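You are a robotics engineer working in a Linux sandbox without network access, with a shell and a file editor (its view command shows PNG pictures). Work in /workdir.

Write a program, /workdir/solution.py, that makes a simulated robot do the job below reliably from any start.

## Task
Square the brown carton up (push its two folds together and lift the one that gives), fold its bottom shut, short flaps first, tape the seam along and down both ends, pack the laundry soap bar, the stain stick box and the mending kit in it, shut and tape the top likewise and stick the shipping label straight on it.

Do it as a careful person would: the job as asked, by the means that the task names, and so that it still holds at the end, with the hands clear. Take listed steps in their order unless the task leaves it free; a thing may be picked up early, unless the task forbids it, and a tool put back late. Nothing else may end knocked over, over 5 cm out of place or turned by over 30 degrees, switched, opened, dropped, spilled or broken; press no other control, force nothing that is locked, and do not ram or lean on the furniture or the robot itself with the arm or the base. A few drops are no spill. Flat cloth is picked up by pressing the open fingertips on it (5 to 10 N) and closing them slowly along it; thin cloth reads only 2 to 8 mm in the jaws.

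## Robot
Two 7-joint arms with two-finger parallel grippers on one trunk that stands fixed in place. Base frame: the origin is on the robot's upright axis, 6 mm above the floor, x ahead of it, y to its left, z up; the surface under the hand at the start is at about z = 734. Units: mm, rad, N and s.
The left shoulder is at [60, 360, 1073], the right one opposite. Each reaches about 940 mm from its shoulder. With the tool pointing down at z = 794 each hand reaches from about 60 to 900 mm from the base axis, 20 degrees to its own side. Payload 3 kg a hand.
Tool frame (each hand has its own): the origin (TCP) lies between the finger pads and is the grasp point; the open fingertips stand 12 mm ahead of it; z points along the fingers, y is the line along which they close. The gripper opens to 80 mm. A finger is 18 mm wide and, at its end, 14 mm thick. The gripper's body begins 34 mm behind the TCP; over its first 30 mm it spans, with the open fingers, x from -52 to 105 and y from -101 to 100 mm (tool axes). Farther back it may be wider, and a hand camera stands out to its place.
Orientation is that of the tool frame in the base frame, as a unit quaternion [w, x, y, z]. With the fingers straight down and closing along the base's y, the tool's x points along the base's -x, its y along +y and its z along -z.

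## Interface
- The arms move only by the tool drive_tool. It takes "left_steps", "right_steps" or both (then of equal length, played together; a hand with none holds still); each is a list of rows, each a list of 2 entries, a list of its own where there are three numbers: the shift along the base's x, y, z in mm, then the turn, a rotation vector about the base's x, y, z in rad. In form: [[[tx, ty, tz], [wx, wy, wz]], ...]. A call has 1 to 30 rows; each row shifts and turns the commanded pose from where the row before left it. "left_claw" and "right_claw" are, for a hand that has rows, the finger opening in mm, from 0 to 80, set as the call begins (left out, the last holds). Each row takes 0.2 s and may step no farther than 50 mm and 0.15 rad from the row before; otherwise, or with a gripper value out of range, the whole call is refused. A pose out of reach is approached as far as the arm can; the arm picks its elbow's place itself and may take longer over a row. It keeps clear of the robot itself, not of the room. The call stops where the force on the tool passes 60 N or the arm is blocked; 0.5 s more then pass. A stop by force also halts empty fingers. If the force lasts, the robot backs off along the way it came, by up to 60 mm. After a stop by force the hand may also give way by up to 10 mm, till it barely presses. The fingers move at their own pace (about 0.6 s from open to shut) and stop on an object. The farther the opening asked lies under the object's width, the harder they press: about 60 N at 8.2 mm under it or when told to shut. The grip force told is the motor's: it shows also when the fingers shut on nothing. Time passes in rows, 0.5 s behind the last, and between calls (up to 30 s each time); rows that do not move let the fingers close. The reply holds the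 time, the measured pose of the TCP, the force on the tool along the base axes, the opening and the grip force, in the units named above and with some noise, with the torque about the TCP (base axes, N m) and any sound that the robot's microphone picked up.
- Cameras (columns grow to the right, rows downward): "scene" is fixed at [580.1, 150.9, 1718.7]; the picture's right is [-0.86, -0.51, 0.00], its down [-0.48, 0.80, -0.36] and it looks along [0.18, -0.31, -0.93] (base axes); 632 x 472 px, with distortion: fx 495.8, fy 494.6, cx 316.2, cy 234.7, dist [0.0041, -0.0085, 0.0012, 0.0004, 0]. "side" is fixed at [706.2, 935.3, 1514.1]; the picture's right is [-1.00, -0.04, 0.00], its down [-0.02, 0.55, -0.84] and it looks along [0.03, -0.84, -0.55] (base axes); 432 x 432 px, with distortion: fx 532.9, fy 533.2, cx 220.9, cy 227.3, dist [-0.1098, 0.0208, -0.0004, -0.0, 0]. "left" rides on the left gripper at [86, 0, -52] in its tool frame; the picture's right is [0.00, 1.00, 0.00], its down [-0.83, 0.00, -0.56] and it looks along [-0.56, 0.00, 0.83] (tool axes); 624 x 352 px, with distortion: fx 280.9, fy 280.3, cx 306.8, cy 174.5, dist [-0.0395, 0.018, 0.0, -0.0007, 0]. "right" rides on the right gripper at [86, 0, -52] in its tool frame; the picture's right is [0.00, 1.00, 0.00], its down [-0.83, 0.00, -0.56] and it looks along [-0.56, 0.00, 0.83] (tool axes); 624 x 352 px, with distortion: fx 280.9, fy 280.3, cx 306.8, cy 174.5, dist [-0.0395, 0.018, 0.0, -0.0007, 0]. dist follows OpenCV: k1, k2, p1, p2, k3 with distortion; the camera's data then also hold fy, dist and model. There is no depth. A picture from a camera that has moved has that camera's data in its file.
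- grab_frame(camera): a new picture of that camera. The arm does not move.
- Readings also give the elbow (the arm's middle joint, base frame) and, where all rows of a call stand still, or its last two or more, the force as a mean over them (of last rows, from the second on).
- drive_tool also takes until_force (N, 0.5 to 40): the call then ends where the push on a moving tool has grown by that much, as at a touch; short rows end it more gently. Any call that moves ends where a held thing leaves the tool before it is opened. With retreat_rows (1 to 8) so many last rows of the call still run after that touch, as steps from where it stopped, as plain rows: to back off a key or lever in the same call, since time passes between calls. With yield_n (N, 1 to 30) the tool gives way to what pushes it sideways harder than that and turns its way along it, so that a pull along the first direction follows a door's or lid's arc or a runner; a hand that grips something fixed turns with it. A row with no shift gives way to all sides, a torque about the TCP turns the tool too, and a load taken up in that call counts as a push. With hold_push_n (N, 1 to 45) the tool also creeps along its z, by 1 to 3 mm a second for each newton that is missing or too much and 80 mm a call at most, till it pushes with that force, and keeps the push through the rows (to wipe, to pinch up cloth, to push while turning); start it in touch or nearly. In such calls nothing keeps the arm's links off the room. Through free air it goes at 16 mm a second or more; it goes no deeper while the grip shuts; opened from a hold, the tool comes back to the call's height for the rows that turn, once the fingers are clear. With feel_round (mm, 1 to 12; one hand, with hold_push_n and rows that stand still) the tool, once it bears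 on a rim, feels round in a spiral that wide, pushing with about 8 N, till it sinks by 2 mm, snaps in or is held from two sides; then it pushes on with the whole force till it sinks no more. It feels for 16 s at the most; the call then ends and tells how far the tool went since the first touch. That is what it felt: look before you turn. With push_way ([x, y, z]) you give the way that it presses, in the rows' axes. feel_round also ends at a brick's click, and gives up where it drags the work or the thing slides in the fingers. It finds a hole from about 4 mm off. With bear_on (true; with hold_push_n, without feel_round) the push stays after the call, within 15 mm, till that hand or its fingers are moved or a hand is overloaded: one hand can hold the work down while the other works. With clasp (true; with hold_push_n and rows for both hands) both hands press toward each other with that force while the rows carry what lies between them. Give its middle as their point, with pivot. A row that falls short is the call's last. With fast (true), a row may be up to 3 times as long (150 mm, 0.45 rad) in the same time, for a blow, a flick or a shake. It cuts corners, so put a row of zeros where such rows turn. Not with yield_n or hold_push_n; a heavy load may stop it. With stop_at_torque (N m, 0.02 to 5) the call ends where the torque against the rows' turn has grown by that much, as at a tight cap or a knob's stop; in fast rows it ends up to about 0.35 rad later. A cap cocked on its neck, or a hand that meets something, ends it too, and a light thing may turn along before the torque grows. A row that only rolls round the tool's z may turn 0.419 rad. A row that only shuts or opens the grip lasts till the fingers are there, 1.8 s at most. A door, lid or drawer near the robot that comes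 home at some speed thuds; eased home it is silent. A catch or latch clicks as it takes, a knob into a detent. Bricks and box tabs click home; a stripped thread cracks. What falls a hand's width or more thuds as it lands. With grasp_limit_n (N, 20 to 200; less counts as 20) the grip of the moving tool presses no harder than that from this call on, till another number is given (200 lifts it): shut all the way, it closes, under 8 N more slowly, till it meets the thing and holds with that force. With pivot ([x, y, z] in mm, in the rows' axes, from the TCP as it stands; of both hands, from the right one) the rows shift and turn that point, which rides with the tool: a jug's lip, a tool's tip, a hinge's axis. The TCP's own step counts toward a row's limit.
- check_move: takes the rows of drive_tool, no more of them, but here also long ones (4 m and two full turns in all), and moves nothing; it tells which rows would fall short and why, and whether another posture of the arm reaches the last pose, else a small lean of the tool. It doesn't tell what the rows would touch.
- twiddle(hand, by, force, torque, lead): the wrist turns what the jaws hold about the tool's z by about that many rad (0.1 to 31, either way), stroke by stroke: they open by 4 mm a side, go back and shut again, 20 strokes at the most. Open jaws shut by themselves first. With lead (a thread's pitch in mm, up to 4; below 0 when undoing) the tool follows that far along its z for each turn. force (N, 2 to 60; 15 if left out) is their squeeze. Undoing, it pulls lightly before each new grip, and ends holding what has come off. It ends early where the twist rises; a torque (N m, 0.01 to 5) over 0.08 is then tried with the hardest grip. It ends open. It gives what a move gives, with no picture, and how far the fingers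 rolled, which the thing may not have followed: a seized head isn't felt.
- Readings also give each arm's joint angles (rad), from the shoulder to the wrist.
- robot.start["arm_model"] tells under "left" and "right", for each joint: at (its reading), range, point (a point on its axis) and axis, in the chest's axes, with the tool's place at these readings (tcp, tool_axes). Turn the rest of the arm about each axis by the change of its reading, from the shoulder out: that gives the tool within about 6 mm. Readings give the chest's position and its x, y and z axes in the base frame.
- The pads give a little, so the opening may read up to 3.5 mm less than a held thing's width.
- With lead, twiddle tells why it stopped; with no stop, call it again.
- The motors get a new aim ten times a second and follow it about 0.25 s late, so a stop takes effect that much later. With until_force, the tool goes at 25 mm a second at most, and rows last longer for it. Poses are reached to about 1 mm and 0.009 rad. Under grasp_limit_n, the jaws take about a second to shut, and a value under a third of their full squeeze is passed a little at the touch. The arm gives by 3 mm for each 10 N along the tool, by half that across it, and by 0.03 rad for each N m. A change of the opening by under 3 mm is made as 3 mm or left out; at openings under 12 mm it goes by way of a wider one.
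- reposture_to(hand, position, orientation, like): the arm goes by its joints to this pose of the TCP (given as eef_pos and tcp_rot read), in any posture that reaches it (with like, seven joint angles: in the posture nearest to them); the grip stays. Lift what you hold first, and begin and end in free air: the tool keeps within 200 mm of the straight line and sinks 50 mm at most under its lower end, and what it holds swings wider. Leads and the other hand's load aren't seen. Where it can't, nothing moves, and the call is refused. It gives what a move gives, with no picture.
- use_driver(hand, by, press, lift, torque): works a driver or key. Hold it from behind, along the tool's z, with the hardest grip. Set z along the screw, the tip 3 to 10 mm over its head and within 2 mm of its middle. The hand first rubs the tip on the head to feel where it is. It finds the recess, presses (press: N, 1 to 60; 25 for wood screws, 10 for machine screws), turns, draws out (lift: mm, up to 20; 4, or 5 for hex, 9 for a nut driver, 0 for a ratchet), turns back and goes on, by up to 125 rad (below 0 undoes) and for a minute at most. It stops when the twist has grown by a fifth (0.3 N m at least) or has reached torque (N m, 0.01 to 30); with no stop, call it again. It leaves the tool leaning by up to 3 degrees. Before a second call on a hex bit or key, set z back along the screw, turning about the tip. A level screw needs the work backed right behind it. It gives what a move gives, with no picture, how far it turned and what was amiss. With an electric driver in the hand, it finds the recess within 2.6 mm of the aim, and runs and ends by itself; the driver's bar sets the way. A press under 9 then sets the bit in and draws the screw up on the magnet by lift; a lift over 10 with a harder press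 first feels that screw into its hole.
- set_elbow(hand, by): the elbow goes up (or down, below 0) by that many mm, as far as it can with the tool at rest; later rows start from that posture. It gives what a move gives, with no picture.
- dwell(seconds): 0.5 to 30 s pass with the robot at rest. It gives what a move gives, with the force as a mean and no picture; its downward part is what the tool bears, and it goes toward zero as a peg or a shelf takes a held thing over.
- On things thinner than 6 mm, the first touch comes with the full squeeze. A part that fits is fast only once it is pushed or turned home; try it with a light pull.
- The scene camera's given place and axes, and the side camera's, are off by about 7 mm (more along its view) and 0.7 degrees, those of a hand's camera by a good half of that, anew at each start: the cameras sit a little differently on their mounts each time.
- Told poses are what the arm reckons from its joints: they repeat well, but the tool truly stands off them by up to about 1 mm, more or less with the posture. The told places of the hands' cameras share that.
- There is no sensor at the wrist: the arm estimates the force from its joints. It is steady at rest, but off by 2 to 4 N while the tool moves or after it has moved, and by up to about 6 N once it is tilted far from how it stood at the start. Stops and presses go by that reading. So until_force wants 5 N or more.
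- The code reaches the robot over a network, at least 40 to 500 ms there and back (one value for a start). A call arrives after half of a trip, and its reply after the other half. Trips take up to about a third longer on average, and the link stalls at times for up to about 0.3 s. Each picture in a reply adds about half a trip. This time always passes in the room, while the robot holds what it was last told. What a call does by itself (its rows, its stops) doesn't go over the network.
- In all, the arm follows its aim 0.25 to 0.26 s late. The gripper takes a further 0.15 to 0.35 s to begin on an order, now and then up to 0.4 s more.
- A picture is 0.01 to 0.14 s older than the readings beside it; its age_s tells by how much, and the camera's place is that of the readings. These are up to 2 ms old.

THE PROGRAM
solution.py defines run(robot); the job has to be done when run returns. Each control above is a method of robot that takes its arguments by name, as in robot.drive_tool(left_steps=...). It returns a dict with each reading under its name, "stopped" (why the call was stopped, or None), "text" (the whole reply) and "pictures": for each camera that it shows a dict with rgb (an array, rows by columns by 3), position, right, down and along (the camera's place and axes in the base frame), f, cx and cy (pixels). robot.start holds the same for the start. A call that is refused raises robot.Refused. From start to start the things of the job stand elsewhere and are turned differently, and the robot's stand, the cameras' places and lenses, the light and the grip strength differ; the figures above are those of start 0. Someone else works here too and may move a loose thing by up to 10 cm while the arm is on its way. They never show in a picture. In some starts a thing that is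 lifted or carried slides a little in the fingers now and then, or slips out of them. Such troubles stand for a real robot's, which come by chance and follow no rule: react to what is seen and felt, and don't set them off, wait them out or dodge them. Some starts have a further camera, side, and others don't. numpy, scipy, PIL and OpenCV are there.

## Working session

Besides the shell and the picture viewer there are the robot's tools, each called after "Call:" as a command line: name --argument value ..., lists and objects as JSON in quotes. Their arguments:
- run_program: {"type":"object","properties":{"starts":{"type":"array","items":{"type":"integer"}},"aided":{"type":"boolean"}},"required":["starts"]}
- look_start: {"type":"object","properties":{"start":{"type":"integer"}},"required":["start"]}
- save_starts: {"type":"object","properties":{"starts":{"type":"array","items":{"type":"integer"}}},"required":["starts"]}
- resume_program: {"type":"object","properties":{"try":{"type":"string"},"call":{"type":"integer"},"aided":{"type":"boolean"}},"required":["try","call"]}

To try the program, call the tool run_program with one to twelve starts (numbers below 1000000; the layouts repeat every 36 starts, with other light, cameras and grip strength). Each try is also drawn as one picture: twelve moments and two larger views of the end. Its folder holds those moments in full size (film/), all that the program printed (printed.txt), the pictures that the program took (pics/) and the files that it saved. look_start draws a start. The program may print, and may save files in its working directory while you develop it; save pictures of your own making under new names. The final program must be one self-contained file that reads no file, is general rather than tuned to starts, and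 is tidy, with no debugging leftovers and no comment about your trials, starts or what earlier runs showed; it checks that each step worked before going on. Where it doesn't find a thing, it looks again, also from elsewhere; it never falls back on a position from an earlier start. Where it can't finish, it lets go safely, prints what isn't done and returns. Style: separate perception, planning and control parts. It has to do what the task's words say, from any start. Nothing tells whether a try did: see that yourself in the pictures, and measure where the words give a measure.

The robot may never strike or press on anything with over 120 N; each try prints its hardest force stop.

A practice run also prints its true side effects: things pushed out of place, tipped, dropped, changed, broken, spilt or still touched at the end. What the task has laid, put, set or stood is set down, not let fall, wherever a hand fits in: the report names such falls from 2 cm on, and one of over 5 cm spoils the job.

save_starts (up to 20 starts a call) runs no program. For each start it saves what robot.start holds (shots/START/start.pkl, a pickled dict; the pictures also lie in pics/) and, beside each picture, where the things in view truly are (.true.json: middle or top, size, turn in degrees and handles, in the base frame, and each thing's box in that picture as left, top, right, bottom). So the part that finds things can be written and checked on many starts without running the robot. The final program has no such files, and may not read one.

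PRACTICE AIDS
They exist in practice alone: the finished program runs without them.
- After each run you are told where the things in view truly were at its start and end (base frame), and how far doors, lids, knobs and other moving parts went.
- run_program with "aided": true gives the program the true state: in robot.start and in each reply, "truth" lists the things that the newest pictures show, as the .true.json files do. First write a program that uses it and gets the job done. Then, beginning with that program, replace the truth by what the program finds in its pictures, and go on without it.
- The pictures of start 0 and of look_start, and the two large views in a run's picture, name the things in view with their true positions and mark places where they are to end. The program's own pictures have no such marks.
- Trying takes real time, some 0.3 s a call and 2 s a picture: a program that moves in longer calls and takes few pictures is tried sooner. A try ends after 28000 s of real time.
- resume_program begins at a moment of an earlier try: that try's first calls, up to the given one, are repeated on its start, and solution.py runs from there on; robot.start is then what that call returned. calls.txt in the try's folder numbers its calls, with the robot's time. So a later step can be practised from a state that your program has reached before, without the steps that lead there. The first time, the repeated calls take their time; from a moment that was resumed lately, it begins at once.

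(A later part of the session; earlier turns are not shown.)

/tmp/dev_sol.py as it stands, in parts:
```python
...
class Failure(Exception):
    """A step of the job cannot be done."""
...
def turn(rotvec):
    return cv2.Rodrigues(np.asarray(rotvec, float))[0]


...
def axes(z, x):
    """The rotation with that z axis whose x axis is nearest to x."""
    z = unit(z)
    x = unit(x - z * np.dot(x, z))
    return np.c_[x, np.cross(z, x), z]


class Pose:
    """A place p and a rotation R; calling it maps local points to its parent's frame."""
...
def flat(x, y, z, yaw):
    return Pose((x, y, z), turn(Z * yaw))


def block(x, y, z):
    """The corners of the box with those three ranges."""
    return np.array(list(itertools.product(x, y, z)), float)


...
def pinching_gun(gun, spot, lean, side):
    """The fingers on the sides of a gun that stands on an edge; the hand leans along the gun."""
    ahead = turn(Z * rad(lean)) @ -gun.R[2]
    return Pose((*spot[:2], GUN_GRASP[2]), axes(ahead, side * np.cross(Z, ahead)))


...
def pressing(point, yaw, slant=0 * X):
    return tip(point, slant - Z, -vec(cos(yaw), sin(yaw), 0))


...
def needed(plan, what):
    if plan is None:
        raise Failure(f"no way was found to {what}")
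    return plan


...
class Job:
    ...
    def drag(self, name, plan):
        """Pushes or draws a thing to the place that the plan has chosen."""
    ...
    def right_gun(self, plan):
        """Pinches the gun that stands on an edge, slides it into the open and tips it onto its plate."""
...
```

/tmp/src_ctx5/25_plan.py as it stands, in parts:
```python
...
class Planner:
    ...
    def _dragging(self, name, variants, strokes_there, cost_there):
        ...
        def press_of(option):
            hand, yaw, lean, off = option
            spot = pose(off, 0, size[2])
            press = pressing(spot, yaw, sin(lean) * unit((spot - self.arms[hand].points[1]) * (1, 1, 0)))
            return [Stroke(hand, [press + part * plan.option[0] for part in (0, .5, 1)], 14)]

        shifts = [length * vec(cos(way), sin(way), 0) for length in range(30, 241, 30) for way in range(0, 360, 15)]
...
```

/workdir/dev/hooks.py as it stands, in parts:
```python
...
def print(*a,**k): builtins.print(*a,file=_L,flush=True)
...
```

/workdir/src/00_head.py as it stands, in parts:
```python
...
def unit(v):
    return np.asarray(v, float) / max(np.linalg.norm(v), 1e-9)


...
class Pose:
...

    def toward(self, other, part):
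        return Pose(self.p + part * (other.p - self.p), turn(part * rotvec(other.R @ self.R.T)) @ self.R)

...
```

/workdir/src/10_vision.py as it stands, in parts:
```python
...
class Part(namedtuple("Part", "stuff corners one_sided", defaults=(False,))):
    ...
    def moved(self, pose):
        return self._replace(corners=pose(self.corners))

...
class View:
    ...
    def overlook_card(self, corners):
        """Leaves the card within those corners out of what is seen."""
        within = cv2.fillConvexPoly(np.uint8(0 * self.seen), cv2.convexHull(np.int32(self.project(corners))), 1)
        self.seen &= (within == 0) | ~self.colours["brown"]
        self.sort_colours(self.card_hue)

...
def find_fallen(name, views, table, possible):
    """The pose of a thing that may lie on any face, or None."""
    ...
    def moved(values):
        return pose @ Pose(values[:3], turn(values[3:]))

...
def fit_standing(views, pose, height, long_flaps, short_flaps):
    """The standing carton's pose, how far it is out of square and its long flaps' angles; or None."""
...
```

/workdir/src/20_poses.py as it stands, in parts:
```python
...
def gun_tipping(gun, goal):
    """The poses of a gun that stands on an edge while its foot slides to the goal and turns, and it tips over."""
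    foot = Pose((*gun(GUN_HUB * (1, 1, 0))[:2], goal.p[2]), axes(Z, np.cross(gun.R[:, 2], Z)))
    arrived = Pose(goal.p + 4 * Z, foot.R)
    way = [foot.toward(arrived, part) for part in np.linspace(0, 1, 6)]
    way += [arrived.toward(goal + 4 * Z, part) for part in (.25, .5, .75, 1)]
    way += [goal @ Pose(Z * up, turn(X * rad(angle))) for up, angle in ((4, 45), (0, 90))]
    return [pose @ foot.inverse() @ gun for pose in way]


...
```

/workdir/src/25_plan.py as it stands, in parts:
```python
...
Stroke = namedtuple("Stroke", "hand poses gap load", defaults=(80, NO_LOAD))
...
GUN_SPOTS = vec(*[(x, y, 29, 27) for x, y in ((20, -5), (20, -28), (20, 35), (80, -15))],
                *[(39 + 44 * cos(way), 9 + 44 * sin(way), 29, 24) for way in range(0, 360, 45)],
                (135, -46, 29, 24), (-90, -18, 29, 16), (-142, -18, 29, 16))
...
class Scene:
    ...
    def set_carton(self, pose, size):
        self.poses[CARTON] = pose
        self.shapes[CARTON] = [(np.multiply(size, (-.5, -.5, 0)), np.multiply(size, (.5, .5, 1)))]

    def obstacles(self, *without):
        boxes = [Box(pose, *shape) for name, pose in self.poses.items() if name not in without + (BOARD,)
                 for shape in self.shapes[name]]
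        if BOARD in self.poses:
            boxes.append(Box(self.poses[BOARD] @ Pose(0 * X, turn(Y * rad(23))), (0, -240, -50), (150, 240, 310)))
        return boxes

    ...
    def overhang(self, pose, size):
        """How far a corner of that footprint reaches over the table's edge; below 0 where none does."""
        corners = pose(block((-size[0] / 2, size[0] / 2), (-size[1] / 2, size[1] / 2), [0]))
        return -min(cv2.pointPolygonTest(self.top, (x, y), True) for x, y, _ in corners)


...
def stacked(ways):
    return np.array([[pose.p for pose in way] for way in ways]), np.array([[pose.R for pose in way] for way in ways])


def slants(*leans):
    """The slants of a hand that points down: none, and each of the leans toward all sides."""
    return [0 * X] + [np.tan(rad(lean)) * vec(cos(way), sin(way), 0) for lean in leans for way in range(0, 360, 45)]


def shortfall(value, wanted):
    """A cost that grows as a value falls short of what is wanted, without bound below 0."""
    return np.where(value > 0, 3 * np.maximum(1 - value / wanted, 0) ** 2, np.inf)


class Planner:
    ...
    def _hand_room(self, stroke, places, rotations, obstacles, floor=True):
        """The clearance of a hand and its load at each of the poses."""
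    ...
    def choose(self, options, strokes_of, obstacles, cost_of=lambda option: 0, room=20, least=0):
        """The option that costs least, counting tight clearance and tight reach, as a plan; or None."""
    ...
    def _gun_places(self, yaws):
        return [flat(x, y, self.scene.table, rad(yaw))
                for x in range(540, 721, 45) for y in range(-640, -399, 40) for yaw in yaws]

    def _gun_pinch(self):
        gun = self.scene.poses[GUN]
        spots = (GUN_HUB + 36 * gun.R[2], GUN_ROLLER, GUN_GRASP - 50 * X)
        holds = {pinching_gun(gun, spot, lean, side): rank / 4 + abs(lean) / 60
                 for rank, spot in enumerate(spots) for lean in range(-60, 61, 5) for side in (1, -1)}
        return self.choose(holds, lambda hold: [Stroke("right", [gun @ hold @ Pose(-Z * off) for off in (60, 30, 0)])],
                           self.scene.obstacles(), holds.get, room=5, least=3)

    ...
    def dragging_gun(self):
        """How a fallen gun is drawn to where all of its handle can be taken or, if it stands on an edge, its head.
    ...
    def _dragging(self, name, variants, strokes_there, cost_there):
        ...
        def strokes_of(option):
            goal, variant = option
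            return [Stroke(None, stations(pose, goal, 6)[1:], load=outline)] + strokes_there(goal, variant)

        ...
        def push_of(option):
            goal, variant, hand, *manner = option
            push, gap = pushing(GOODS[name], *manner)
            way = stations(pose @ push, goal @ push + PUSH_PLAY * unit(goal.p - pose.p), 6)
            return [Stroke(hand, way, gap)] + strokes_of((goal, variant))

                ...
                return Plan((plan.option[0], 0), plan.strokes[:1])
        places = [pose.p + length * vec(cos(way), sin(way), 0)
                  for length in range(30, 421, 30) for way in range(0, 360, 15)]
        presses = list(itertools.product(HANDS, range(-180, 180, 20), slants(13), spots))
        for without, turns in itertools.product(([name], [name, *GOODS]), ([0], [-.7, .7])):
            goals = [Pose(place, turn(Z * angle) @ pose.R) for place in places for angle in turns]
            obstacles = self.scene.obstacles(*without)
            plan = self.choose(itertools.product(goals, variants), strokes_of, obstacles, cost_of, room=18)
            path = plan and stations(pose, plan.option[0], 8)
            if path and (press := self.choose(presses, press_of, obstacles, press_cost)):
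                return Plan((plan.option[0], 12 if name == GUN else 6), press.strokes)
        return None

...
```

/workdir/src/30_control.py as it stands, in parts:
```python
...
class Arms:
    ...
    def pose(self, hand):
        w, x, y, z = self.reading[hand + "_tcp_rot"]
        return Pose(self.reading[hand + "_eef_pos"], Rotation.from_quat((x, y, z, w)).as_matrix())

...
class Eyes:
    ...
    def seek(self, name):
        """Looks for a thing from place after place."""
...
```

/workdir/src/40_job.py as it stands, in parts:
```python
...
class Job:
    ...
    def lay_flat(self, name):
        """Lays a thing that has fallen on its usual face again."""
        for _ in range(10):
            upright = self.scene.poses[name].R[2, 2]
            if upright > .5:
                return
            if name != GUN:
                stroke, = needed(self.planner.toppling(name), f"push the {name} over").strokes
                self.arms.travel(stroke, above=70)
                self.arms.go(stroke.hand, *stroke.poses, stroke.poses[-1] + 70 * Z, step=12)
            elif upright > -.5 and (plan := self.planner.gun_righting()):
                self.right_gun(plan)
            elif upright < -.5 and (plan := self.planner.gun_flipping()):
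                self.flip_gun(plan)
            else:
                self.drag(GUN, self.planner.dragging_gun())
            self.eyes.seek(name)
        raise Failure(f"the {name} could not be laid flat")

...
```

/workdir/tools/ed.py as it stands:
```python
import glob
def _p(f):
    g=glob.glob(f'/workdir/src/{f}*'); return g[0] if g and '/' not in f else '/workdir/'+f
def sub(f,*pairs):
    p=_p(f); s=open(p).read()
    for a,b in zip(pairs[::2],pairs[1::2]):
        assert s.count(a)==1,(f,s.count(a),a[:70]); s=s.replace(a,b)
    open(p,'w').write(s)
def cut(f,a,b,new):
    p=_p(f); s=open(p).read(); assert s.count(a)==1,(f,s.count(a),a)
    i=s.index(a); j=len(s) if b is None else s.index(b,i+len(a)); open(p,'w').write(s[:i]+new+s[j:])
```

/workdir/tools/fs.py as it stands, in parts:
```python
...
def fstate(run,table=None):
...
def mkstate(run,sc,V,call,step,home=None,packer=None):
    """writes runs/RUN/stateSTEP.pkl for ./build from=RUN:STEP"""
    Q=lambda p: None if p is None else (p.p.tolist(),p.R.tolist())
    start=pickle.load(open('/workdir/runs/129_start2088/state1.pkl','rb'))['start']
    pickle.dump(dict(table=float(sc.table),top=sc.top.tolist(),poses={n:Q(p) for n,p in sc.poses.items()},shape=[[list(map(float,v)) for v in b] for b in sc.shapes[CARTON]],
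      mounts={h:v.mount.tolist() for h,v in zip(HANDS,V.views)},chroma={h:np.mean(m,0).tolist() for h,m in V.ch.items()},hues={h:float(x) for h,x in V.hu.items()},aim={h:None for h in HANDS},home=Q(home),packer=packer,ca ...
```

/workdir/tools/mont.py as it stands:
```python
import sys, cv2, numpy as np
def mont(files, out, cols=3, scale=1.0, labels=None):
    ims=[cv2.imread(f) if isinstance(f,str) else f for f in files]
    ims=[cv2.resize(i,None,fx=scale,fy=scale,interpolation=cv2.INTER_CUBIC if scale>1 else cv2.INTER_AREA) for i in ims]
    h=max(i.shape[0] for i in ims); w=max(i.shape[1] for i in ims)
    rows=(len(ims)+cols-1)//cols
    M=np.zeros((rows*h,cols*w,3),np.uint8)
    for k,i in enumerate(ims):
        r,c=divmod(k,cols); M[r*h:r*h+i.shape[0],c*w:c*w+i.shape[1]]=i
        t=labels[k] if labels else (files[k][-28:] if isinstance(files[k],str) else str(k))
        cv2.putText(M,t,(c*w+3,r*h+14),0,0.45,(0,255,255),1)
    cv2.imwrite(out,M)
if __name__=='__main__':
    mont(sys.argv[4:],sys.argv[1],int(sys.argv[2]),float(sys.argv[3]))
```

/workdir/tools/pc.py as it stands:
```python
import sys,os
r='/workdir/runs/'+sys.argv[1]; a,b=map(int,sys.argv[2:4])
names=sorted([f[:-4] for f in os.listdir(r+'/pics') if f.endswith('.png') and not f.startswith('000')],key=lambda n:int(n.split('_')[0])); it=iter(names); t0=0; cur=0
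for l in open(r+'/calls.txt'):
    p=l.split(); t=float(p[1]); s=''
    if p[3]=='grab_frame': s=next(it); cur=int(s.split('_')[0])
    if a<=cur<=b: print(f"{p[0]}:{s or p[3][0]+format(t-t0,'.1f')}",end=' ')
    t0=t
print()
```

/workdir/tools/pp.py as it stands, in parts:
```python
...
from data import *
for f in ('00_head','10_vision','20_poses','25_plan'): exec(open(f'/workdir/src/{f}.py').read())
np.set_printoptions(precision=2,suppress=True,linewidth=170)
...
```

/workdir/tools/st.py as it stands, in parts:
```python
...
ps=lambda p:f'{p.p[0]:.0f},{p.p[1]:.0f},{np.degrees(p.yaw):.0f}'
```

```bash
cd /workdir && sed -n 75,80p src/00_head.py; ./py - <<'EOF'
from ed import *
sub('25_plan','stations(pose @ push, goal @ push + PUSH_PLAY * unit(goal.p - pose.p), 6)','(pose @ push).way_to(goal @ push + PUSH_PLAY * unit(goal.p - pose.p), 6)',
 'stations(pose, goal, 6)[1:]','pose.way_to(goal, 6)[1:]','stations(pose, plan.option[0], 8)','pose.way_to(plan.option[0], 8)')
sub('20_poses','''    way = [foot.toward(arrived, part) for part in np.linspace(0, 1, 6)]
    way += [arrived.toward(goal + 4 * Z, part) for part in (.25, .5, .75, 1)]
''','''    way = foot.way_to(arrived, 5) + arrived.way_to(goal + 4 * Z, 4)[1:]
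''')
sub('00_head','''    def toward(self, other, part):
''','''    def way_to(self, other, steps):
        return [self.toward(other, part) for part in np.linspace(0, 1, steps + 1)]

    def toward(self, other, part):
''')
EOF
sed -n 326,344p src/25_plan.py; sed -n 749,758p src/25_plan.py; A=runs/142_start2127; B=runs/142_start2131; ./py tools/mont.py /tmp/m.png 3 0.7 $A/pics/213_right.png $A/pics/225_right.png $A/film/11* $B/pics/159_right.png $B/pics/177_right.png $B/film/11*; ./py tools/pc.py 142_start2127 201 999; ./py tools/pc.py 142_start2131 145 999; sed -n 277,351p src/40_job.py
```

```text
    def toward(self, other, part):
        return Pose(self.p + part * (other.p - self.p), turn(part * rotvec(other.R @ self.R.T)) @ self.R)

    @property
    def yaw(self):
        return np.arctan2(self.R[1, 0], self.R[0, 0])
    def dragging_carton(self, shift):
        """The press on the flat carton by which it is drawn along the table."""
        carton, points = self.scene.poses[CARTON], [vec(0, -60, 14) + part * shift for part in (0, 1)]
        plan = self.choose(itertools.product(HANDS, range(-120, 61, 30)),
                           lambda o: [Stroke(o[0], [carton @ pressing(point, o[1]) for point in points], 50)],
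                           self.scene.obstacles(CARTON), lambda o: abs(o[1]) / 200)
        return plan and Plan((carton @ Pose(shift), 14), plan.strokes)

    def pushing_carton(self, carton, shift, without=()):
        """The push on an edge by which the flat carton slides along one of its axes."""
        def strokes_of(option):
            push, gap = pushing(self.SHEET, np.degrees(np.arctan2(shift[1], shift[0])), *option[1:])
            return [Stroke(option[0], [carton @ self.SHEET_MIDDLE @ (push + by)
                                       for by in (0 * X, shift + PUSH_PLAY * unit(shift))], gap)]

        plan = self.choose(itertools.product(HANDS, (0, 180), (-15, 0, 15, 30, 50)), strokes_of,
                           self.scene.obstacles(CARTON, *without), lambda o: abs(o[2]) / 30, room=10, least=3)
        return plan and Plan((carton @ Pose(shift), 0), plan.strokes)

            obstacles = self.scene.obstacles(*without)
            plan = self.choose(itertools.product(goals, variants), strokes_of, obstacles, cost_of, room=18)
            path = plan and pose.way_to(plan.option[0], 8)
            if path and (press := self.choose(presses, press_of, obstacles, press_cost)):
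                return Plan((plan.option[0], 12 if name == GUN else 6), press.strokes)
        return None

    def label_spot(self):
        return self.scene.poses[CARTON] @ Pose((0, 44, SHUT_HEIGHT))

167:201_right 168:d3.2 169:d1.3 170:d1.1 171:r1.3 172:r1.3 173:r1.7 174:d2.5 175:d2.3 176:d4.1 177:d1.3 178:213_right 179:d4.4 180:d1.1 181:d2.4 182:d1.8 183:d4.3 184:d1.9 185:d2.4 186:d5.5 187:r5.6 188:d1.3 189:225_right 190:d3.7 191:d1.2 192:228_right 193:d3.7 194:d2.1 195:231_right 196:d34.5 197:d2.0 
118:145_right 119:d3.8 120:d1.9 121:r1.2 122:r1.2 123:r1.1 124:d2.4 125:d2.1 126:d3.5 127:d2.0 128:156_right 129:d1.4 130:d1.2 131:159_right 132:d4.1 133:d0.9 134:d2.0 135:d1.7 136:r1.2 137:r1.2 138:d6.5 139:d1.2 140:r0.9 141:d2.4 142:d1.8 143:d1.5 144:d6.3 145:r5.4 146:d1.2 147:177_right 148:d4.0 149:d1.1 150:180_right 151:d4.6 152:d1.1 153:183_right 154:d17.7 155:d1.9 
    def free_gun(self):
        """Draws the gun into the open if it cannot be gripped where it lies; gives the plan of the grip."""
        for _ in range(4):
            self.lay_flat(GUN)
            if plan := self.planner.gun_grip():
                return plan
            self.drag(GUN, self.planner.dragging_gun())
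            self.eyes.seek(GUN)
        raise Failure("the tape gun cannot be reached")

    def grip_gun(self):
        """Grips the gun by its handle; gives the hand's pose in the gun's frame."""
        for _ in range(5):
            plan = self.free_gun()
            self.arms.travel(plan.strokes[0])
            if self.eyes.update([self.eyes.snap("right")], GUN):
                self.gun_home = None
                continue
            grip = self.scene.poses[GUN] @ plan.option
            if not self.arms.go("right", grip + 6 * Z, step=5, until_force=14):
                self.arms.go("right", grip, step=3)
                self.arms.jaws("right", 0)
            if 16 < self.arms.gap("right") < 28:
                self.gun_home = self.gun_home or self.scene.poses[GUN]
                return plan.option
            self.arms.jaws("right", 56)
            self.arms.shift(["right"], 90 * Z, step=20)
        raise Failure("the tape gun could not be gripped")

    def put_gun(self, place, hold):
        """Lays the gun down; tells whether it was in the fingers till then."""
        with self.arms.carrying():
            if self.arms.holds("right"):
                self.arms.set_down(Stroke("right", [place @ hold], 56, carried(GUN_BALLS, hold.inverse())), GUN)
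                self.scene.poses[GUN] = place
                return True
        self.scene.poses[GUN] = flat(*self.arms.pose("right").p[:2], self.scene.table, place.yaw)
        return False

    def move_gun(self, place):
        hold = self.grip_gun()
        with self.arms.carrying():
            self.arms.shift(["right"], 90 * Z, step=20)
        if not self.put_gun(place, hold):
            self.eyes.seek(GUN)
            self.free_gun()

    def right_gun(self, plan):
        """Pinches the gun that stands on an edge, slides it into the open and tips it onto its plate."""
        arms, (pinch, slide, _) = self.arms, plan.strokes
        arms.travel(pinch._replace(poses=pinch.poses + slide.poses))
        if not arms.go("right", pinch.poses[-1], step=5, until_force=10):
            arms.jaws("right", 0)
            with contextlib.suppress(FellShort), arms.carrying():
                arms.go("right", *slide.poses, step=12, twist=.06)
                self.scene.poses[GUN] = plan.option
            arms.jaws("right", 80)
        with contextlib.suppress(FellShort):
            arms.go("right", arms.aim["right"] @ Pose(-45 * Z), step=8)

    def flip_gun(self, plan):
        """Lifts the gun by its handle's end, so lightly that it swings down, and lays it on its other side."""
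        arms, (raising_way, laying_way) = self.arms, gun_flip(self.scene.poses[GUN], *plan.option)
        arms.travel(plan.strokes[1], above=70)
        if not arms.go("right", raising_way[0], step=5, until_force=10):
            arms.jaws("right", 0, limit=20)
            with arms.carrying():
                arms.go("right", *raising_way, step=18)
                hanging = Stroke("right", laying_way, 22, HANGING_GUN_BALLS)
                arms.travel(hanging, without=[GUN], twist=.09, open_jaws=False)
                arms.go("right", *laying_way, step=12, twist=.06)
            arms.jaws("right", 56)
            self.scene.poses[GUN] = plan.option[0]
        arms.shift(["right"], 70 * Z, step=20)
```

View /tmp/m.png

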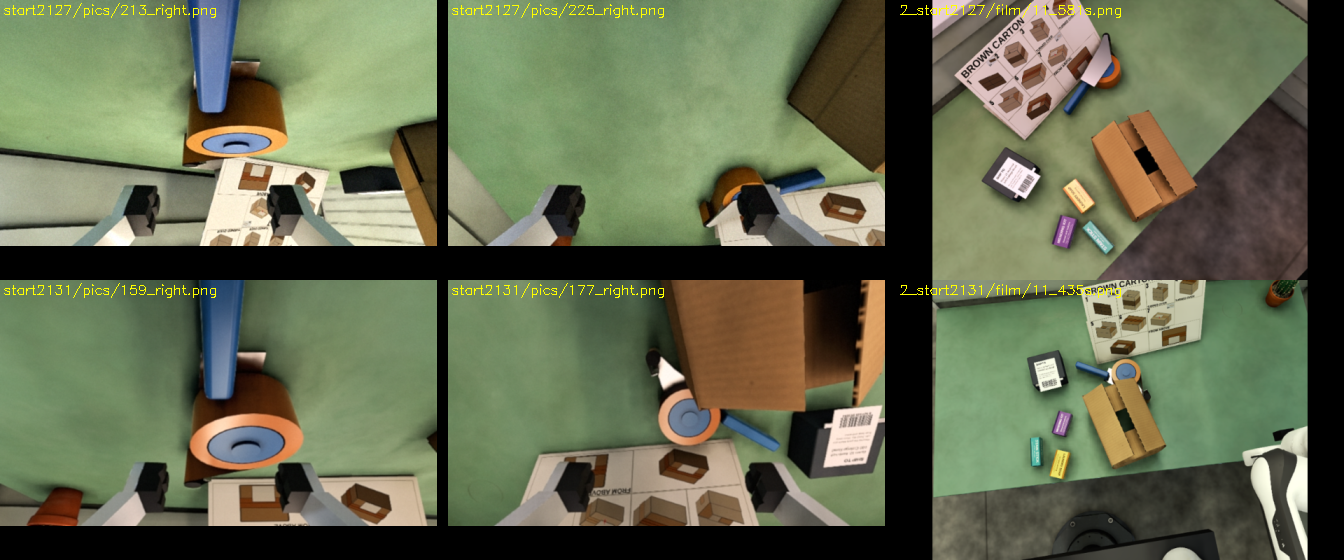

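```bash
cd /workdir && ./py - <<'EOF'
from ed import *
sub('25_plan','for part in (0, 1)]\n        plan = self.choose(itertools.product(HANDS, range(-120','for part in (0, .5, 1)]\n        plan = self.choose(itertools.product(HANDS, range(-120',
 'for by in (0 * X, shift + PUSH_PLAY','for by in (0 * X, shift / 2, shift + PUSH_PLAY')
EOF
cat dev/why.py | head -30; sed -n 452,526p src/25_plan.py; cat > tools/g2.py <<'EOF'
from fs import *
import time
def case(run,cx,cy,cyaw,pics,moved={}):
    sc,P,V=fstate(run); home=sc.poses[GUN]
    sc.set_carton(flat(cx,cy,sc.table,rad(cyaw)),(2*HALF_LONG,2*HALF_WIDE,OPEN_HEIGHT+60))
    for n,p in moved.items(): sc.poses[n]=flat(*p[:2],sc.table,rad(p[2]))
    views=[V(n) for n in pics]
    for v in views: v.overlook_card(sc.poses[CARTON](block(*zip(*sc.shapes[CARTON][0]))))
    sc.poses[GUN]=g=find_fallen(GUN,views,sc.table,sc.over_table)
    return sc,P,V,home
CASES=[('142_start2127',701,-148,-11,['225_right','228_right','231_right'],{STICK:(641,67,3)}),('142_start2131',561,-238,15,['177_right','180_right','183_right'])]
if __name__=='__main__':
  for c in CASES:
    sc,P,V,home=case(*c); g=sc.poses[GUN]
    print(c[0],{n[:5]:ps(p) for n,p in sc.poses.items()},'up',g.R[2,2].round(2),'hub',g(GUN_HUB).round(),'tail',g(-150,-18,29).round(),'roller',g(141,-50,29).round())
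    t=time.time(); p=P.dragging_gun(); print(p and (ps(p.option[0]),p.strokes[0].hand,p.strokes[0].poses[0].p.round()),round(time.time()-t),'s')
EOF
WHY=1 ./py tools/g2.py 2>&1 | cut -c1-330 | head -40
```

```text
_choose=Planner.choose
def choose_why(self,options,strokes_of,obstacles,cost_of=lambda o:0,**kw):
    options=list(options); r=_choose(self,options,strokes_of,obstacles,cost_of,**kw)
    if (r is None and WHY) or WHY>1:
        import sys
        ok=[o for o in options if np.isfinite(cost_of(o))] if r is None else [r.option]
        print('   WHY',sys._getframe(1).f_code.co_name,len(ok),'of',len(options))
        if ok:
            ok=ok[::max(1,len(ok)//300)]; S=[strokes_of(o) for o in ok]; cols=[]; Q=[]
            for same in zip(*S):
                s=same[0]; p,R=stacked([x.poses for x in same]); ro=self._hand_room(s,p,R,obstacles); m=np.ones(len(p)); w=np.full(ro.shape,99.); q=None
                if s.hand: q,m=self.arms[s.hand].follow(p,R); w=self._room(self.arms[s.hand].wrist_balls(q),56,obstacles)
                cols.append((ro,m,w,q,s.hand))
            k=np.argmax(np.min([np.minimum(np.minimum(c[0].min(1),c[2].min(1))/20,c[1]/.4) for c in cols],0))
            for ro,m,w,q,h in cols:
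                t=''
                if h:
                    a=self.arms[h]; sl=np.minimum(q[k]-a.low-(0,0,0,.5,0,0,0),a.high-q[k]); i,j=np.unravel_index(sl.argmin(),sl.shape); t=f'slack {m[k]:.2f} pose{i} j{j+1} q={np.round(q[k,i],2)} wrist {w[k].min():.0f}@{w[k].argmin()}'
                print(f'      {h} room {ro[k].min():.0f}@{ro[k].argmin()}',t)
    return r
Planner.choose=choose_why
                   for goal in goals for sense in ([way] if way else (1, -1)) for roll in (-45, -20, 0)]
        return self.choose(options, lambda o: self._tumble_strokes(start, o[0], size, *o[1:]),
                           self.scene.obstacles(CARTON), lambda o: self._place_cost(o[0], size[::-1]))

    def tape_stroke(self, carton, height, hold):
        way = TAPE_APPROACH + TAPE_UP[-1:] + TAPE_ALONG + TAPE_ROUND[-1:] + TAPE_DOWN[-1:] + TAPE_LEAVE
        poses = [(carton + Z * height) @ gun_at(*station) @ hold for station in way]
        return Stroke("right", poses, 22, carried(GUN_BALLS, hold.inverse()))

    def gun_grip(self):
        """How the gun is held; the plan's option is the hand's pose in the gun's frame."""
        gun = self.scene.poses[GUN]
        holds = {holding_gun(back, lean): abs(lean - 15) / 10
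                 for back, lean in ((0, 0), (0, 8), (0, 15), (22, 22), (26, 32))}
        return self.choose(holds, lambda hold: [Stroke("right", [gun @ hold + Z * up for up in (90, 0, 150)], 56)],
                           self.scene.obstacles(GUN), holds.get)

    def _gun_places(self, yaws):
        return [flat(x, y, self.scene.table, rad(yaw))
                for x in range(540, 721, 45) for y in range(-640, -399, 40) for yaw in yaws]

    def _gun_pinch(self):
        gun = self.scene.poses[GUN]
        spots = (GUN_HUB + 36 * gun.R[2], GUN_ROLLER, GUN_GRASP - 50 * X)
        holds = {pinching_gun(gun, spot, lean, side): rank / 4 + abs(lean) / 60
                 for rank, spot in enumerate(spots) for lean in range(-60, 61, 5) for side in (1, -1)}
        return self.choose(holds, lambda hold: [Stroke("right", [gun @ hold @ Pose(-Z * off) for off in (60, 30, 0)])],
                           self.scene.obstacles(), holds.get, room=5, least=3)

    def gun_righting(self):
        """How a gun that stands on an edge is pinched, slid into the open and tipped onto its plate."""
        gun, pinch = self.scene.poses[GUN], self._gun_pinch()

        def strokes_of(way):
            return [Stroke(None, way[2:], load=GUN_BALLS), Stroke("right", [way[-1] @ holding_gun(0, 8)], 56),
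                    Stroke("right", [pose @ pinch.option for pose in way[:-1]]),
                    Stroke("right", [way[-2] @ pinch.option @ Pose(-45 * Z)])]

        def cost_of(way):
            overhang = max(self.scene.overhang(Pose(pose(ball[:3])), (0, 0)) for pose in way[5:] for ball in GUN_BALLS)
            return abs(way[-1].yaw) / 2 + shortfall(-overhang, 60)

        ways = [gun_tipping(gun, foot) for foot in self._gun_places(range(0, 360, 30))]
        plan = pinch and self.choose(ways, strokes_of, self.scene.obstacles(GUN), cost_of, room=40, least=-15)
        return plan and Plan(plan.option[-1], pinch.strokes + plan.strokes[2:])

    def gun_flipping(self):
        """How and where a gun that lies plate up is turned over."""
        gun, places = self.scene.poses[GUN], self._gun_places((-40, 0, 40))

        def strokes_of(option):
            up, down = gun_flip(gun, *option)
            return [Stroke(None, option[:1], load=GUN_BALLS), Stroke("right", up[::2] + up[-1:] + down[::3], 56)]

        def cost_of(option):
            return abs(option[0].yaw) + abs(option[2]) / 30 + shortfall(-self.scene.overhang(option[0], (310, 130)), 40)

        options = [(place, facing, lean)
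                   for place in places for facing in (1, -1) for lean in (0, 25, -25) if (facing, lean) != (1, -25)]
        return self.choose(options, strokes_of, self.scene.obstacles(GUN), cost_of, room=50)

    def gun_aside(self, strokes):
        """Where the gun can lie, within reach, without hindering the strokes."""
        gun, hold = self.scene.poses[GUN], self.gun_grip_apart()[0]
        places = [flat(*gun.p + (x, y, 0), yaw)
                  for x in range(-100, 41, 20) for y in range(-260, -19, 20) for yaw in (0, gun.yaw)]

        def cost_of(place):
            return (np.linalg.norm(place.p - gun.p) / 200 + shortfall(self.room_left_by(GUN, place, strokes) - 10, 25)
                    + shortfall(-self.scene.overhang(place, (180, 120)), 20))

        return self.choose(places,
                           lambda place: [Stroke("right", [place @ hold], 56, carried(GUN_BALLS, hold.inverse()))],
                           self.scene.obstacles(GUN), cost_of)

142_start2127 {'carto': '701,-148,-11', 'instr': '1068,-156,8', 'tape ': '1026,-258,-72', 'shipp': '931,143,19', 'stain': '641,67,3', 'laund': '771,36,179', 'mendi': '717,131,125'} up -1.0 hub [1031. -301.  738.] tail [ 997. -112.  752.] roller [1118. -378.  769.]
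   WHY _dragging 4860 of 4860
      left room -10@0 slack -1.00 pose0 j4 q=[ 0.57  1.54  0.03  0.17 -0.04  1.25 -2.57] wrist -27@4
   WHY _dragging 4860 of 4860
      left room -10@0 slack -1.00 pose0 j4 q=[ 0.57  1.54  0.03  0.17 -0.04  1.25 -2.57] wrist -27@4
   WHY _dragging 4860 of 4860
      left room -10@0 slack -1.00 pose0 j4 q=[ 0.57  1.54  0.03  0.17 -0.04  1.25 -2.57] wrist -27@4
   WHY _dragging 4860 of 4860
      left room -10@0 slack -1.00 pose0 j4 q=[ 0.57  1.54  0.03  0.17 -0.04  1.25 -2.57] wrist -27@4
None 47 s
142_start2131 {'carto': '561,-238,15', 'instr': '853,-400,7', 'tape ': '777,-248,-119', 'shipp': '792,-2,7', 'stain': '528,76,176', 'laund': '472,-2,158', 'mendi': '617,-25,155'} up 1.0 hub [ 765. -286.  788.] tail [ 835. -109.  763.] roller [ 664. -346.  763.]
('676,-625,-119', 'right', array([ 806., -310.,  799.])) 3 s
```

```bash
cd /workdir && cat > /tmp/t.py <<'EOF'
from g2 import *
sc,P,V,home=case(*CASES[1]); 
f=fit_standing([V('144_left'),V('145_right')],sc.poses[CARTON],OPEN_HEIGHT,(54,54),()); print(ps(f.pose))
sc.poses[CARTON]=f.pose
t=time.time(); p=P.dragging_gun(); print(p and (ps(p.option[0]),p.strokes[0].hand,p.strokes[0].poses[0].p.round()),round(time.time()-t),'s')
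EOF
WHY=1 ./py /tmp/t.py 2>&1 | cut -c1-200 | head -30; sed -n 84,104p src/20_poses.py; grep -n "def _hand_room" -B8 -A8 src/25_plan.py | sed 's/^[0-9]*-//'; grep -n "^def shortfall" -A4 src/25_plan.py;  grep -n "^def pressing" -A8 src/20_poses.py; grep -n "^def slants" -A4 src/*.py; grep -n "^def pushing" -A12 src/20_poses.py
```

```text
565,-241,15
   WHY _dragging 4860 of 4860
      left room -17@1 slack -1.00 pose5 j4 q=[ 0.91  1.51  0.01  0.26 -0.02  1.27 -2.23] wrist -25@1
   WHY _dragging 4860 of 4860
      left room -8@1 slack -1.00 pose0 j4 q=[ 0.71  1.51  0.08  0.26 -0.09  1.31 -2.41] wrist -25@0
   WHY _dragging 4860 of 4860
      left room -17@1 slack -1.00 pose5 j4 q=[ 0.91  1.51  0.01  0.26 -0.02  1.27 -2.23] wrist -25@1
   WHY _dragging 4860 of 4860
      left room -8@1 slack -1.00 pose0 j4 q=[ 0.71  1.51  0.08  0.26 -0.09  1.31 -2.41] wrist -25@0
None 16 s

def straddling(z):
    """The open hand with a finger on each long flap, near the seam's near end."""
    return tip(vec(-85, 0, z), vec(sin(12), 0, -cos(12)), -X)


def steadying(hand, z, lean=14):
    """The open hand on the long flap of its own side, leaning out of the seam's way."""
    side = SIDE[hand]
    return tip(vec(-20, side * 73, z - 2 + 9 * sin(lean)), vec(0, -side * sin(lean), -cos(lean)), side * Y)


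def holding_gun(back, lean):
    return Pose(GUN_GRASP - back * X, axes(vec(sin(lean), 0, -cos(lean)), -X))


def twisted(hold, angle):
    return Pose(hold.p, turn(Z * rad(angle)) @ hold.R)


def swinging_gun(angle, facing, lean, side=1):
        self.arms = {hand: Arm(start, hand) for hand in HANDS}
        self.scene = scene

    def _room(self, centres, radii, obstacles, floor=True):
        gaps = [box.distance(centres) for box in obstacles]
        gaps.append(centres[..., 2] - self.scene.table + (20 if floor else 1e3))
        return (np.min(gaps, 0) - radii).min(-1)

222:    def _hand_room(self, stroke, places, rotations, obstacles, floor=True):
        """The clearance of a hand and its load at each of the poses."""
        def centres(balls):
            return places[..., None, :] + balls[:, :3] @ np.swapaxes(rotations, -1, -2)

        if stroke.hand is None:
            return self._room(centres(stroke.load), stroke.load[:, 3], obstacles, floor=False)
        light = np.r_[finger_balls(stroke.gap), stroke.load]
        return np.minimum(self._room(centres(light), light[:, 3], obstacles, floor=False),
201:def shortfall(value, wanted):
202-    """A cost that grows as a value falls short of what is wanted, without bound below 0."""
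203-    return np.where(value > 0, 3 * np.maximum(1 - value / wanted, 0) ** 2, np.inf)
204-
205-
218:def pressing(point, yaw, slant=0 * X):
219-    return tip(point, slant - Z, -vec(cos(yaw), sin(yaw), 0))
220-
221-
222-def pushing(size, way, flip, lean):
223-    """The fingertips behind a thing that is to slide that way, in its axes, and the gap that spreads them over it."""
224-    ahead = vec(cos(way), sin(way), 0)
225-    depth, breadth = np.abs([ahead, np.cross(Z, ahead)]) @ size
226-    behind = depth / 2 + 9 + min(size[2], 25) * max(sin(lean), 0) + PUSH_PLAY
src/25_plan.py:196:def slants(*leans):
src/25_plan.py-197-    """The slants of a hand that points down: none, and each of the leans toward all sides."""
src/25_plan.py-198-    return [0 * X] + [np.tan(rad(lean)) * vec(cos(way), sin(way), 0) for lean in leans for way in range(0, 360, 45)]
src/25_plan.py-199-
src/25_plan.py-200-
222:def pushing(size, way, flip, lean):
223-    """The fingertips behind a thing that is to slide that way, in its axes, and the gap that spreads them over it."""
224-    ahead = vec(cos(way), sin(way), 0)
225-    depth, breadth = np.abs([ahead, np.cross(Z, ahead)]) @ size
226-    behind = depth / 2 + 9 + min(size[2], 25) * max(sin(lean), 0) + PUSH_PLAY
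227-    point = max(4, 2 + 9 * abs(sin(lean))) * Z - ahead * behind
228-    return pressing(point, way + flip, -sin(lean) * ahead), np.clip(breadth - 36, 6, 80)
229-
230-
231-def toppling(top, way, yaw, slant):
232-    """The fingertips sweep through the top of a thing that stands on a narrow face."""
233-    return [pressing(top + reach * way, yaw, slant) for reach in (-62, 22)]
234-
```

```bash
cd /workdir && cat > /tmp/t.py <<'EOF'
from g2 import *
sc,P,V,home=case(*CASES[1]); sc.poses[CARTON]=flat(565,-241,sc.table,rad(15.3)); pose=sc.poses[GUN]
spots = [(spot[:3] + spot[3] * pose.R[2], 14 if spot[3] > 25 else 6) for spot in GUN_SPOTS]
ob=sc.obstacles(GUN)
for spot,gap in spots:
    o=list(itertools.product(range(-180,180,20),slants(13)))
    p=P.choose(o,lambda o:[Stroke('right',[pressing(pose(spot),*o)],gap)],ob)
    print(spot.round(),pose(spot).round(),p and (p.option[0],P._hand_room(p.strokes[0],*stacked([p.strokes[0].poses]),ob).round()))
ch=P.choose
def c(*a,**k):
    r=ch(*a,**k); print('choose',r and (ps(r.option[0]) if isinstance(r.option[0],Pose) else r.option)); return r
P.choose=c; P.dragging_gun()
EOF
./py /tmp/t.py 2>&1 | cut -c1-200 | head -30; sed -n 232,242p src/25_plan.py
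```

```text
[20. -5. 56.] [ 762. -263.  790.] None
[ 20. -28.  56.] [ 742. -252.  790.] None
[20. 35. 56.] [ 797. -283.  790.] (-20, array([[10.]]))
[ 80. -15.  56.] [ 724. -310.  790.] None
[83.  9. 53.] [ 744. -325.  787.] None
[70. 40. 53.] [ 777. -329.  787.] None
[39. 53. 53.] [ 804. -308.  787.] None
[ 8. 40. 53.] [ 808. -275.  787.] None
[-5.  9. 53.] [ 787. -248.  787.] None
[  8. -22.  53.] [ 753. -244.  787.] None
[ 39. -35.  53.] [ 727. -265.  787.] None
[ 70. -22.  53.] [ 723. -298.  787.] None
[135. -46.  53.] [ 670. -343.  787.] None
[-90. -18.  45.] [ 805. -161.  779.] None
[-142.  -18.   45.] [ 831. -116.  779.] None
choose 676,-625,-119
choose None
choose 777,-608,-79
choose None
choose 676,-625,-119
choose None
choose 777,-608,-79
choose None

    def _arm_cost(self, strokes, obstacles):
        costs = np.zeros(len(strokes))
        for hand, arm in self.arms.items():
            own = [k for k, stroke in enumerate(strokes) if stroke.hand == hand]
            if own:
                postures, slack = arm.follow(*stacked([strokes[k].poses for k in own]))
                room = self._room(arm.wrist_balls(postures), 62, obstacles).min(1)
                costs[own] = shortfall(slack - .03, .4) + shortfall(room, 25)
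        return costs
```

```bash
cd /workdir && sed -n 104,132p src/20_poses.py; grep -n "^def tip" -A6 src/*.py | sed 's/^[^ ]*-[0-9]*-//'; grep -n "^def axes" -A6 src/*.py| sed 's/^[^ ]*-[0-9]*-//'; grep -n "^GUN_[A-Z]* =" src/0*.py src/1*.py src/20*.py | cut -c1-150; grep -n "GUN: \[" -B1 -A5 src/10_vision.py | cut -c1-140 | head -24; cat dev/drop.py | head -30
```

```text
def swinging_gun(angle, facing, lean, side=1):
    """The fingers on the handle's end, raised by that angle about the gun's head; side is -1 with the plate up."""
    return Pose((155 - 293 * cos(angle), -18 * side, 293 * sin(angle)), axes(vec(sin(lean), 0, -cos(lean)), facing * X))


def gun_flip(gun, place, facing, lean):
    """The ways by which a gun lying plate up is raised till it hangs, and laid at the place on its other side."""
    raising_way = [flat(*gun.p[:2], place.p[2], gun.yaw) @ swinging_gun(angle, facing, lean, -1)
                   for angle in np.linspace(6, 66, 7)]
    laying_way = [place @ swinging_gun(angle, -facing, min(.6 * angle, 42)) for angle in np.linspace(90, 6.2, 9)]
    return raising_way + [raising_way[-1] + 85 * Z], [laying_way[0] + 60 * Z] + laying_way


def pinching_gun(gun, spot, lean, side):
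    """The fingers on the sides of a gun that stands on an edge; the hand leans along the gun."""
    ahead = turn(Z * rad(lean)) @ -gun.R[2]
    return Pose((*spot[:2], GUN_GRASP[2]), axes(ahead, side * np.cross(Z, ahead)))


def gun_tipping(gun, goal):
    """The poses of a gun that stands on an edge while its foot slides to the goal and turns, and it tips over."""
    foot = Pose((*gun(GUN_HUB * (1, 1, 0))[:2], goal.p[2]), axes(Z, np.cross(gun.R[:, 2], Z)))
    arrived = Pose(goal.p + 4 * Z, foot.R)
    way = foot.way_to(arrived, 5) + arrived.way_to(goal + 4 * Z, 4)[1:]
    way += [goal @ Pose(Z * up, turn(X * rad(angle))) for up, angle in ((4, 45), (0, 90))]
    return [pose @ foot.inverse() @ gun for pose in way]


def gun_at(x, z, tilt, y=0.):
src/20_poses.py:15:def tip(point, z, x):
    """The tool's pose with the middle between its fingertips at that point."""
    return Pose(point - FINGERTIP * unit(z), axes(z, x))


def at_left_fold(x, y, z, lean):
    """The edges of both fingertips at a point of the left fold."""
src/00_head.py:47:def axes(z, x):
    """The rotation with that z axis whose x axis is nearest to x."""
    z = unit(z)
    x = unit(x - z * np.dot(x, z))
    return np.c_[x, np.cross(z, x), z]


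src/10_vision.py:300:GUN_ROLL = Part("roll", drum(*GUN_HUB[:2], 53.5, (5, 53)))
src/10_vision.py:301:GUN_CORE = Part("blue", drum(*GUN_HUB[:2], 37, [GUN_HUB[2]]), True)
src/10_vision.py:302:GUN_PARTS = [Part("blue", block((-153, -22), (-28, -8), (13, 45))), GUN_ROLL, GUN_CORE]

_rt=Job.run_tape
def _drop(self,height,hold):
    Job.run_tape=_rt
    arms,top=self.arms,self.carton+Z*height
    rng=np.random.default_rng(int(self.scene.table*1000))
    arms.shift(["right"], 90 * Z, step=20); arms.swing_elbow("right")
    arms.travel(self.planner.tape_stroke(self.carton, height, hold), without=[GUN], twist=.11, open_jaws=False)
    way=[top@gun_at(*s)@hold for s in TAPE_APPROACH]; part=rng.uniform(0,.95)
    arms.go("right",*way[:int(part*3)+1],along(way,part),step=25)
    print('DROP',part); arms.jaws("right",40); arms.jaws("right",0)
Job.run_tape=_drop
```

```bash
cd /workdir && B=runs/142_start2131; A=runs/142_start2127; ./py tools/mont.py /tmp/m.png 2 1 $B/pics/180_right.png $A/pics/228_right.png
```

```text
(no output)
```

View /tmp/m.png

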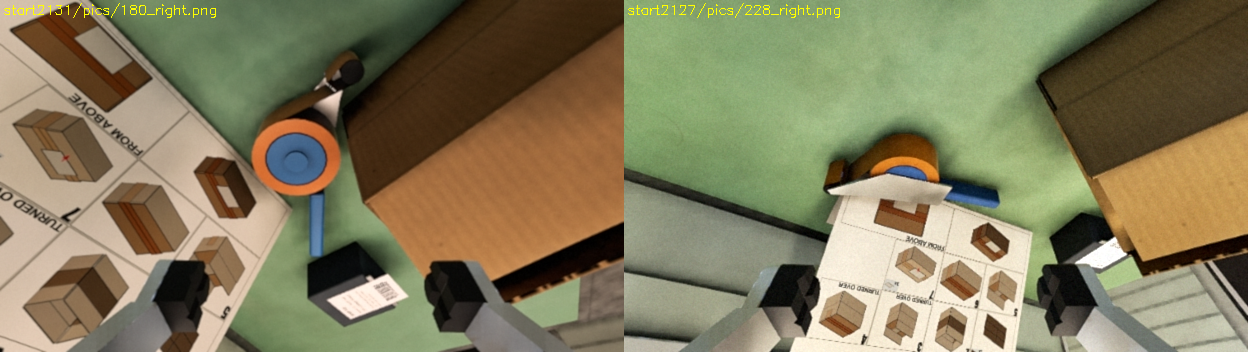

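```bash
cd /workdir && grep -n "GUN_GRASP\b.*=\|GUN_ROLLER.*=" src/0*.py src/1*.py src/20*.py | head -3; ./py - <<'EOF'
from ed import *
sub('20_poses','''def pinching_gun(gun, spot, lean, side):
    """The fingers on the sides of a gun that stands on an edge; the hand leans along the gun."""
    ahead = turn(Z * rad(lean)) @ -gun.R[2]
    return Pose((*spot[:2], GUN_GRASP[2]), axes(ahead, side * np.cross(Z, ahead)))
''','''def pinching_gun(gun, spot, across, lean):
    """The fingers on a fallen gun, closing along its level line across; the hand leans about that line."""
    ahead = turn(across * rad(lean)) @ -gun.R[2]
    return Pose((*spot[:2], GUN_GRASP[2]), axes(ahead, np.cross(across, ahead)))
''')
sub('25_plan','''        spots = (GUN_HUB + 36 * gun.R[2], GUN_ROLLER, GUN_GRASP - 50 * X)
        holds = {pinching_gun(gun, spot, lean, side): rank / 4 + abs(lean) / 60
                 for rank, spot in enumerate(spots) for lean in range(-60, 61, 5) for side in (1, -1)}
''','''        if abs(gun.R[2, 2]) < .5:
            spots = [(spot, Z) for spot in (GUN_HUB + 36 * gun.R[2], GUN_ROLLER, GUN_GRASP - 50 * X)]
        else:
            spots = [(spot, vec(sin(skew), cos(skew), 0)) for skew in (0, 20, -20, 40, -40)
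                     for spot in (GUN_GRASP - 20 * X, GUN_GRASP - 80 * X, GUN_ROLLER)]
        holds = {pinching_gun(gun, spot, side * across, lean): rank / 4 + abs(lean) / 60
                 for rank, (spot, across) in enumerate(spots) for lean in range(-60, 61, 5) for side in (1, -1)}
''','''    def gun_flipping(self):
''','''    def gun_pulling(self):
        """How a fallen gun is pinched and pulled, as it lies, toward the open."""
        gun, pinch = self.scene.poses[GUN], self._gun_pinch()
        middle = np.mean([place.p for place in self._gun_places([0])], 0)

        def strokes_of(goal):
            way = gun.way_to(goal, 8)
            return [Stroke(None, way[2:], load=GUN_BALLS - (0, 0, 0, 18)),
                    Stroke("right", [pose @ pinch.option for pose in way]),
                    Stroke("right", [goal @ pinch.option @ Pose(-45 * Z)])]

        def cost_of(goal):
            return np.linalg.norm(goal.p - middle) / 60 + shortfall(-self.scene.overhang(goal, (200, 120)), 40)

        goals = [Pose(gun.p + length * vec(cos(way), sin(way), 0), turn(Z * angle) @ gun.R)
                 for length in range(60, 421, 60) for way in range(0, 360, 10) for angle in (0, -.5, .5)]
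        plan = pinch and self.choose(goals, strokes_of, self.scene.obstacles(GUN), cost_of)
        return plan and Plan(plan.option, pinch.strokes + plan.strokes[1:])

    def gun_flipping(self):
''')
sub('40_job','''                self.right_gun(plan)
''','''                self.pull_gun(plan)
''','''            else:
                self.drag(GUN, self.planner.dragging_gun())
''','''            else:
                self.shift_gun()
''','''            self.drag(GUN, self.planner.dragging_gun())
            self.eyes.seek(GUN)
        raise Failure("the tape gun cannot be reached")
''','''            self.shift_gun()
            self.eyes.seek(GUN)
        raise Failure("the tape gun cannot be reached")

    def shift_gun(self):
        if plan := self.planner.dragging_gun():
            self.drag(GUN, plan)
        else:
            self.pull_gun(needed(self.planner.gun_pulling(), "reach the fallen tape gun"))
''','''    def right_gun(self, plan):
        """Pinches the gun that stands on an edge, slides it into the open and tips it onto its plate."""
''','''    def pull_gun(self, plan):
        """Pinches the fallen gun and takes it through the plan's poses, which slide it and may tip it over."""
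''')
EOF
cat > /tmp/t.py <<'EOF'
from g2 import *
for k in (1,0):
    sc,P,V,home=case(*CASES[k])
    if k: sc.poses[CARTON]=flat(565,-241,sc.table,rad(15.3)); mkstate(CASES[k][0],sc,V,153,5,home)
    t=time.time(); p=P.gun_pulling(); print(p and (ps(p.option),p.strokes[0].poses[-1].p.round(),p.strokes[0].poses[-1].R.round(2)),round(time.time()-t),'s')
EOF
WHY=1 ./py /tmp/t.py 2>&1 | cut -c1-200 | head -30; cat dev/x8.py
```

```text
src/00_head.py:118:GUN_GRASP, GUN_ROLLER, GUN_HUB = vec(-40, -18, 29), vec(141, -50, 29), vec(39, 9, 54)
   WHY _gun_pinch 750 of 750
      right room 2@2 slack 0.96 pose2 j2 q=[-0.11  0.77 -0.06  1.85  1.21  1.01  0.63] wrist 43@2
None 1 s
   WHY _gun_pinch 750 of 750
      right room -41@2 slack -1.00 pose0 j4 q=[-0.15  1.63  0.5   0.22  0.28  1.57 -1.93] wrist 66@2
None 1 s

_sq=Job.square_up
def _s(self):
    self.look_over_flat_carton(); _sq(self)
Job.square_up=_s
```

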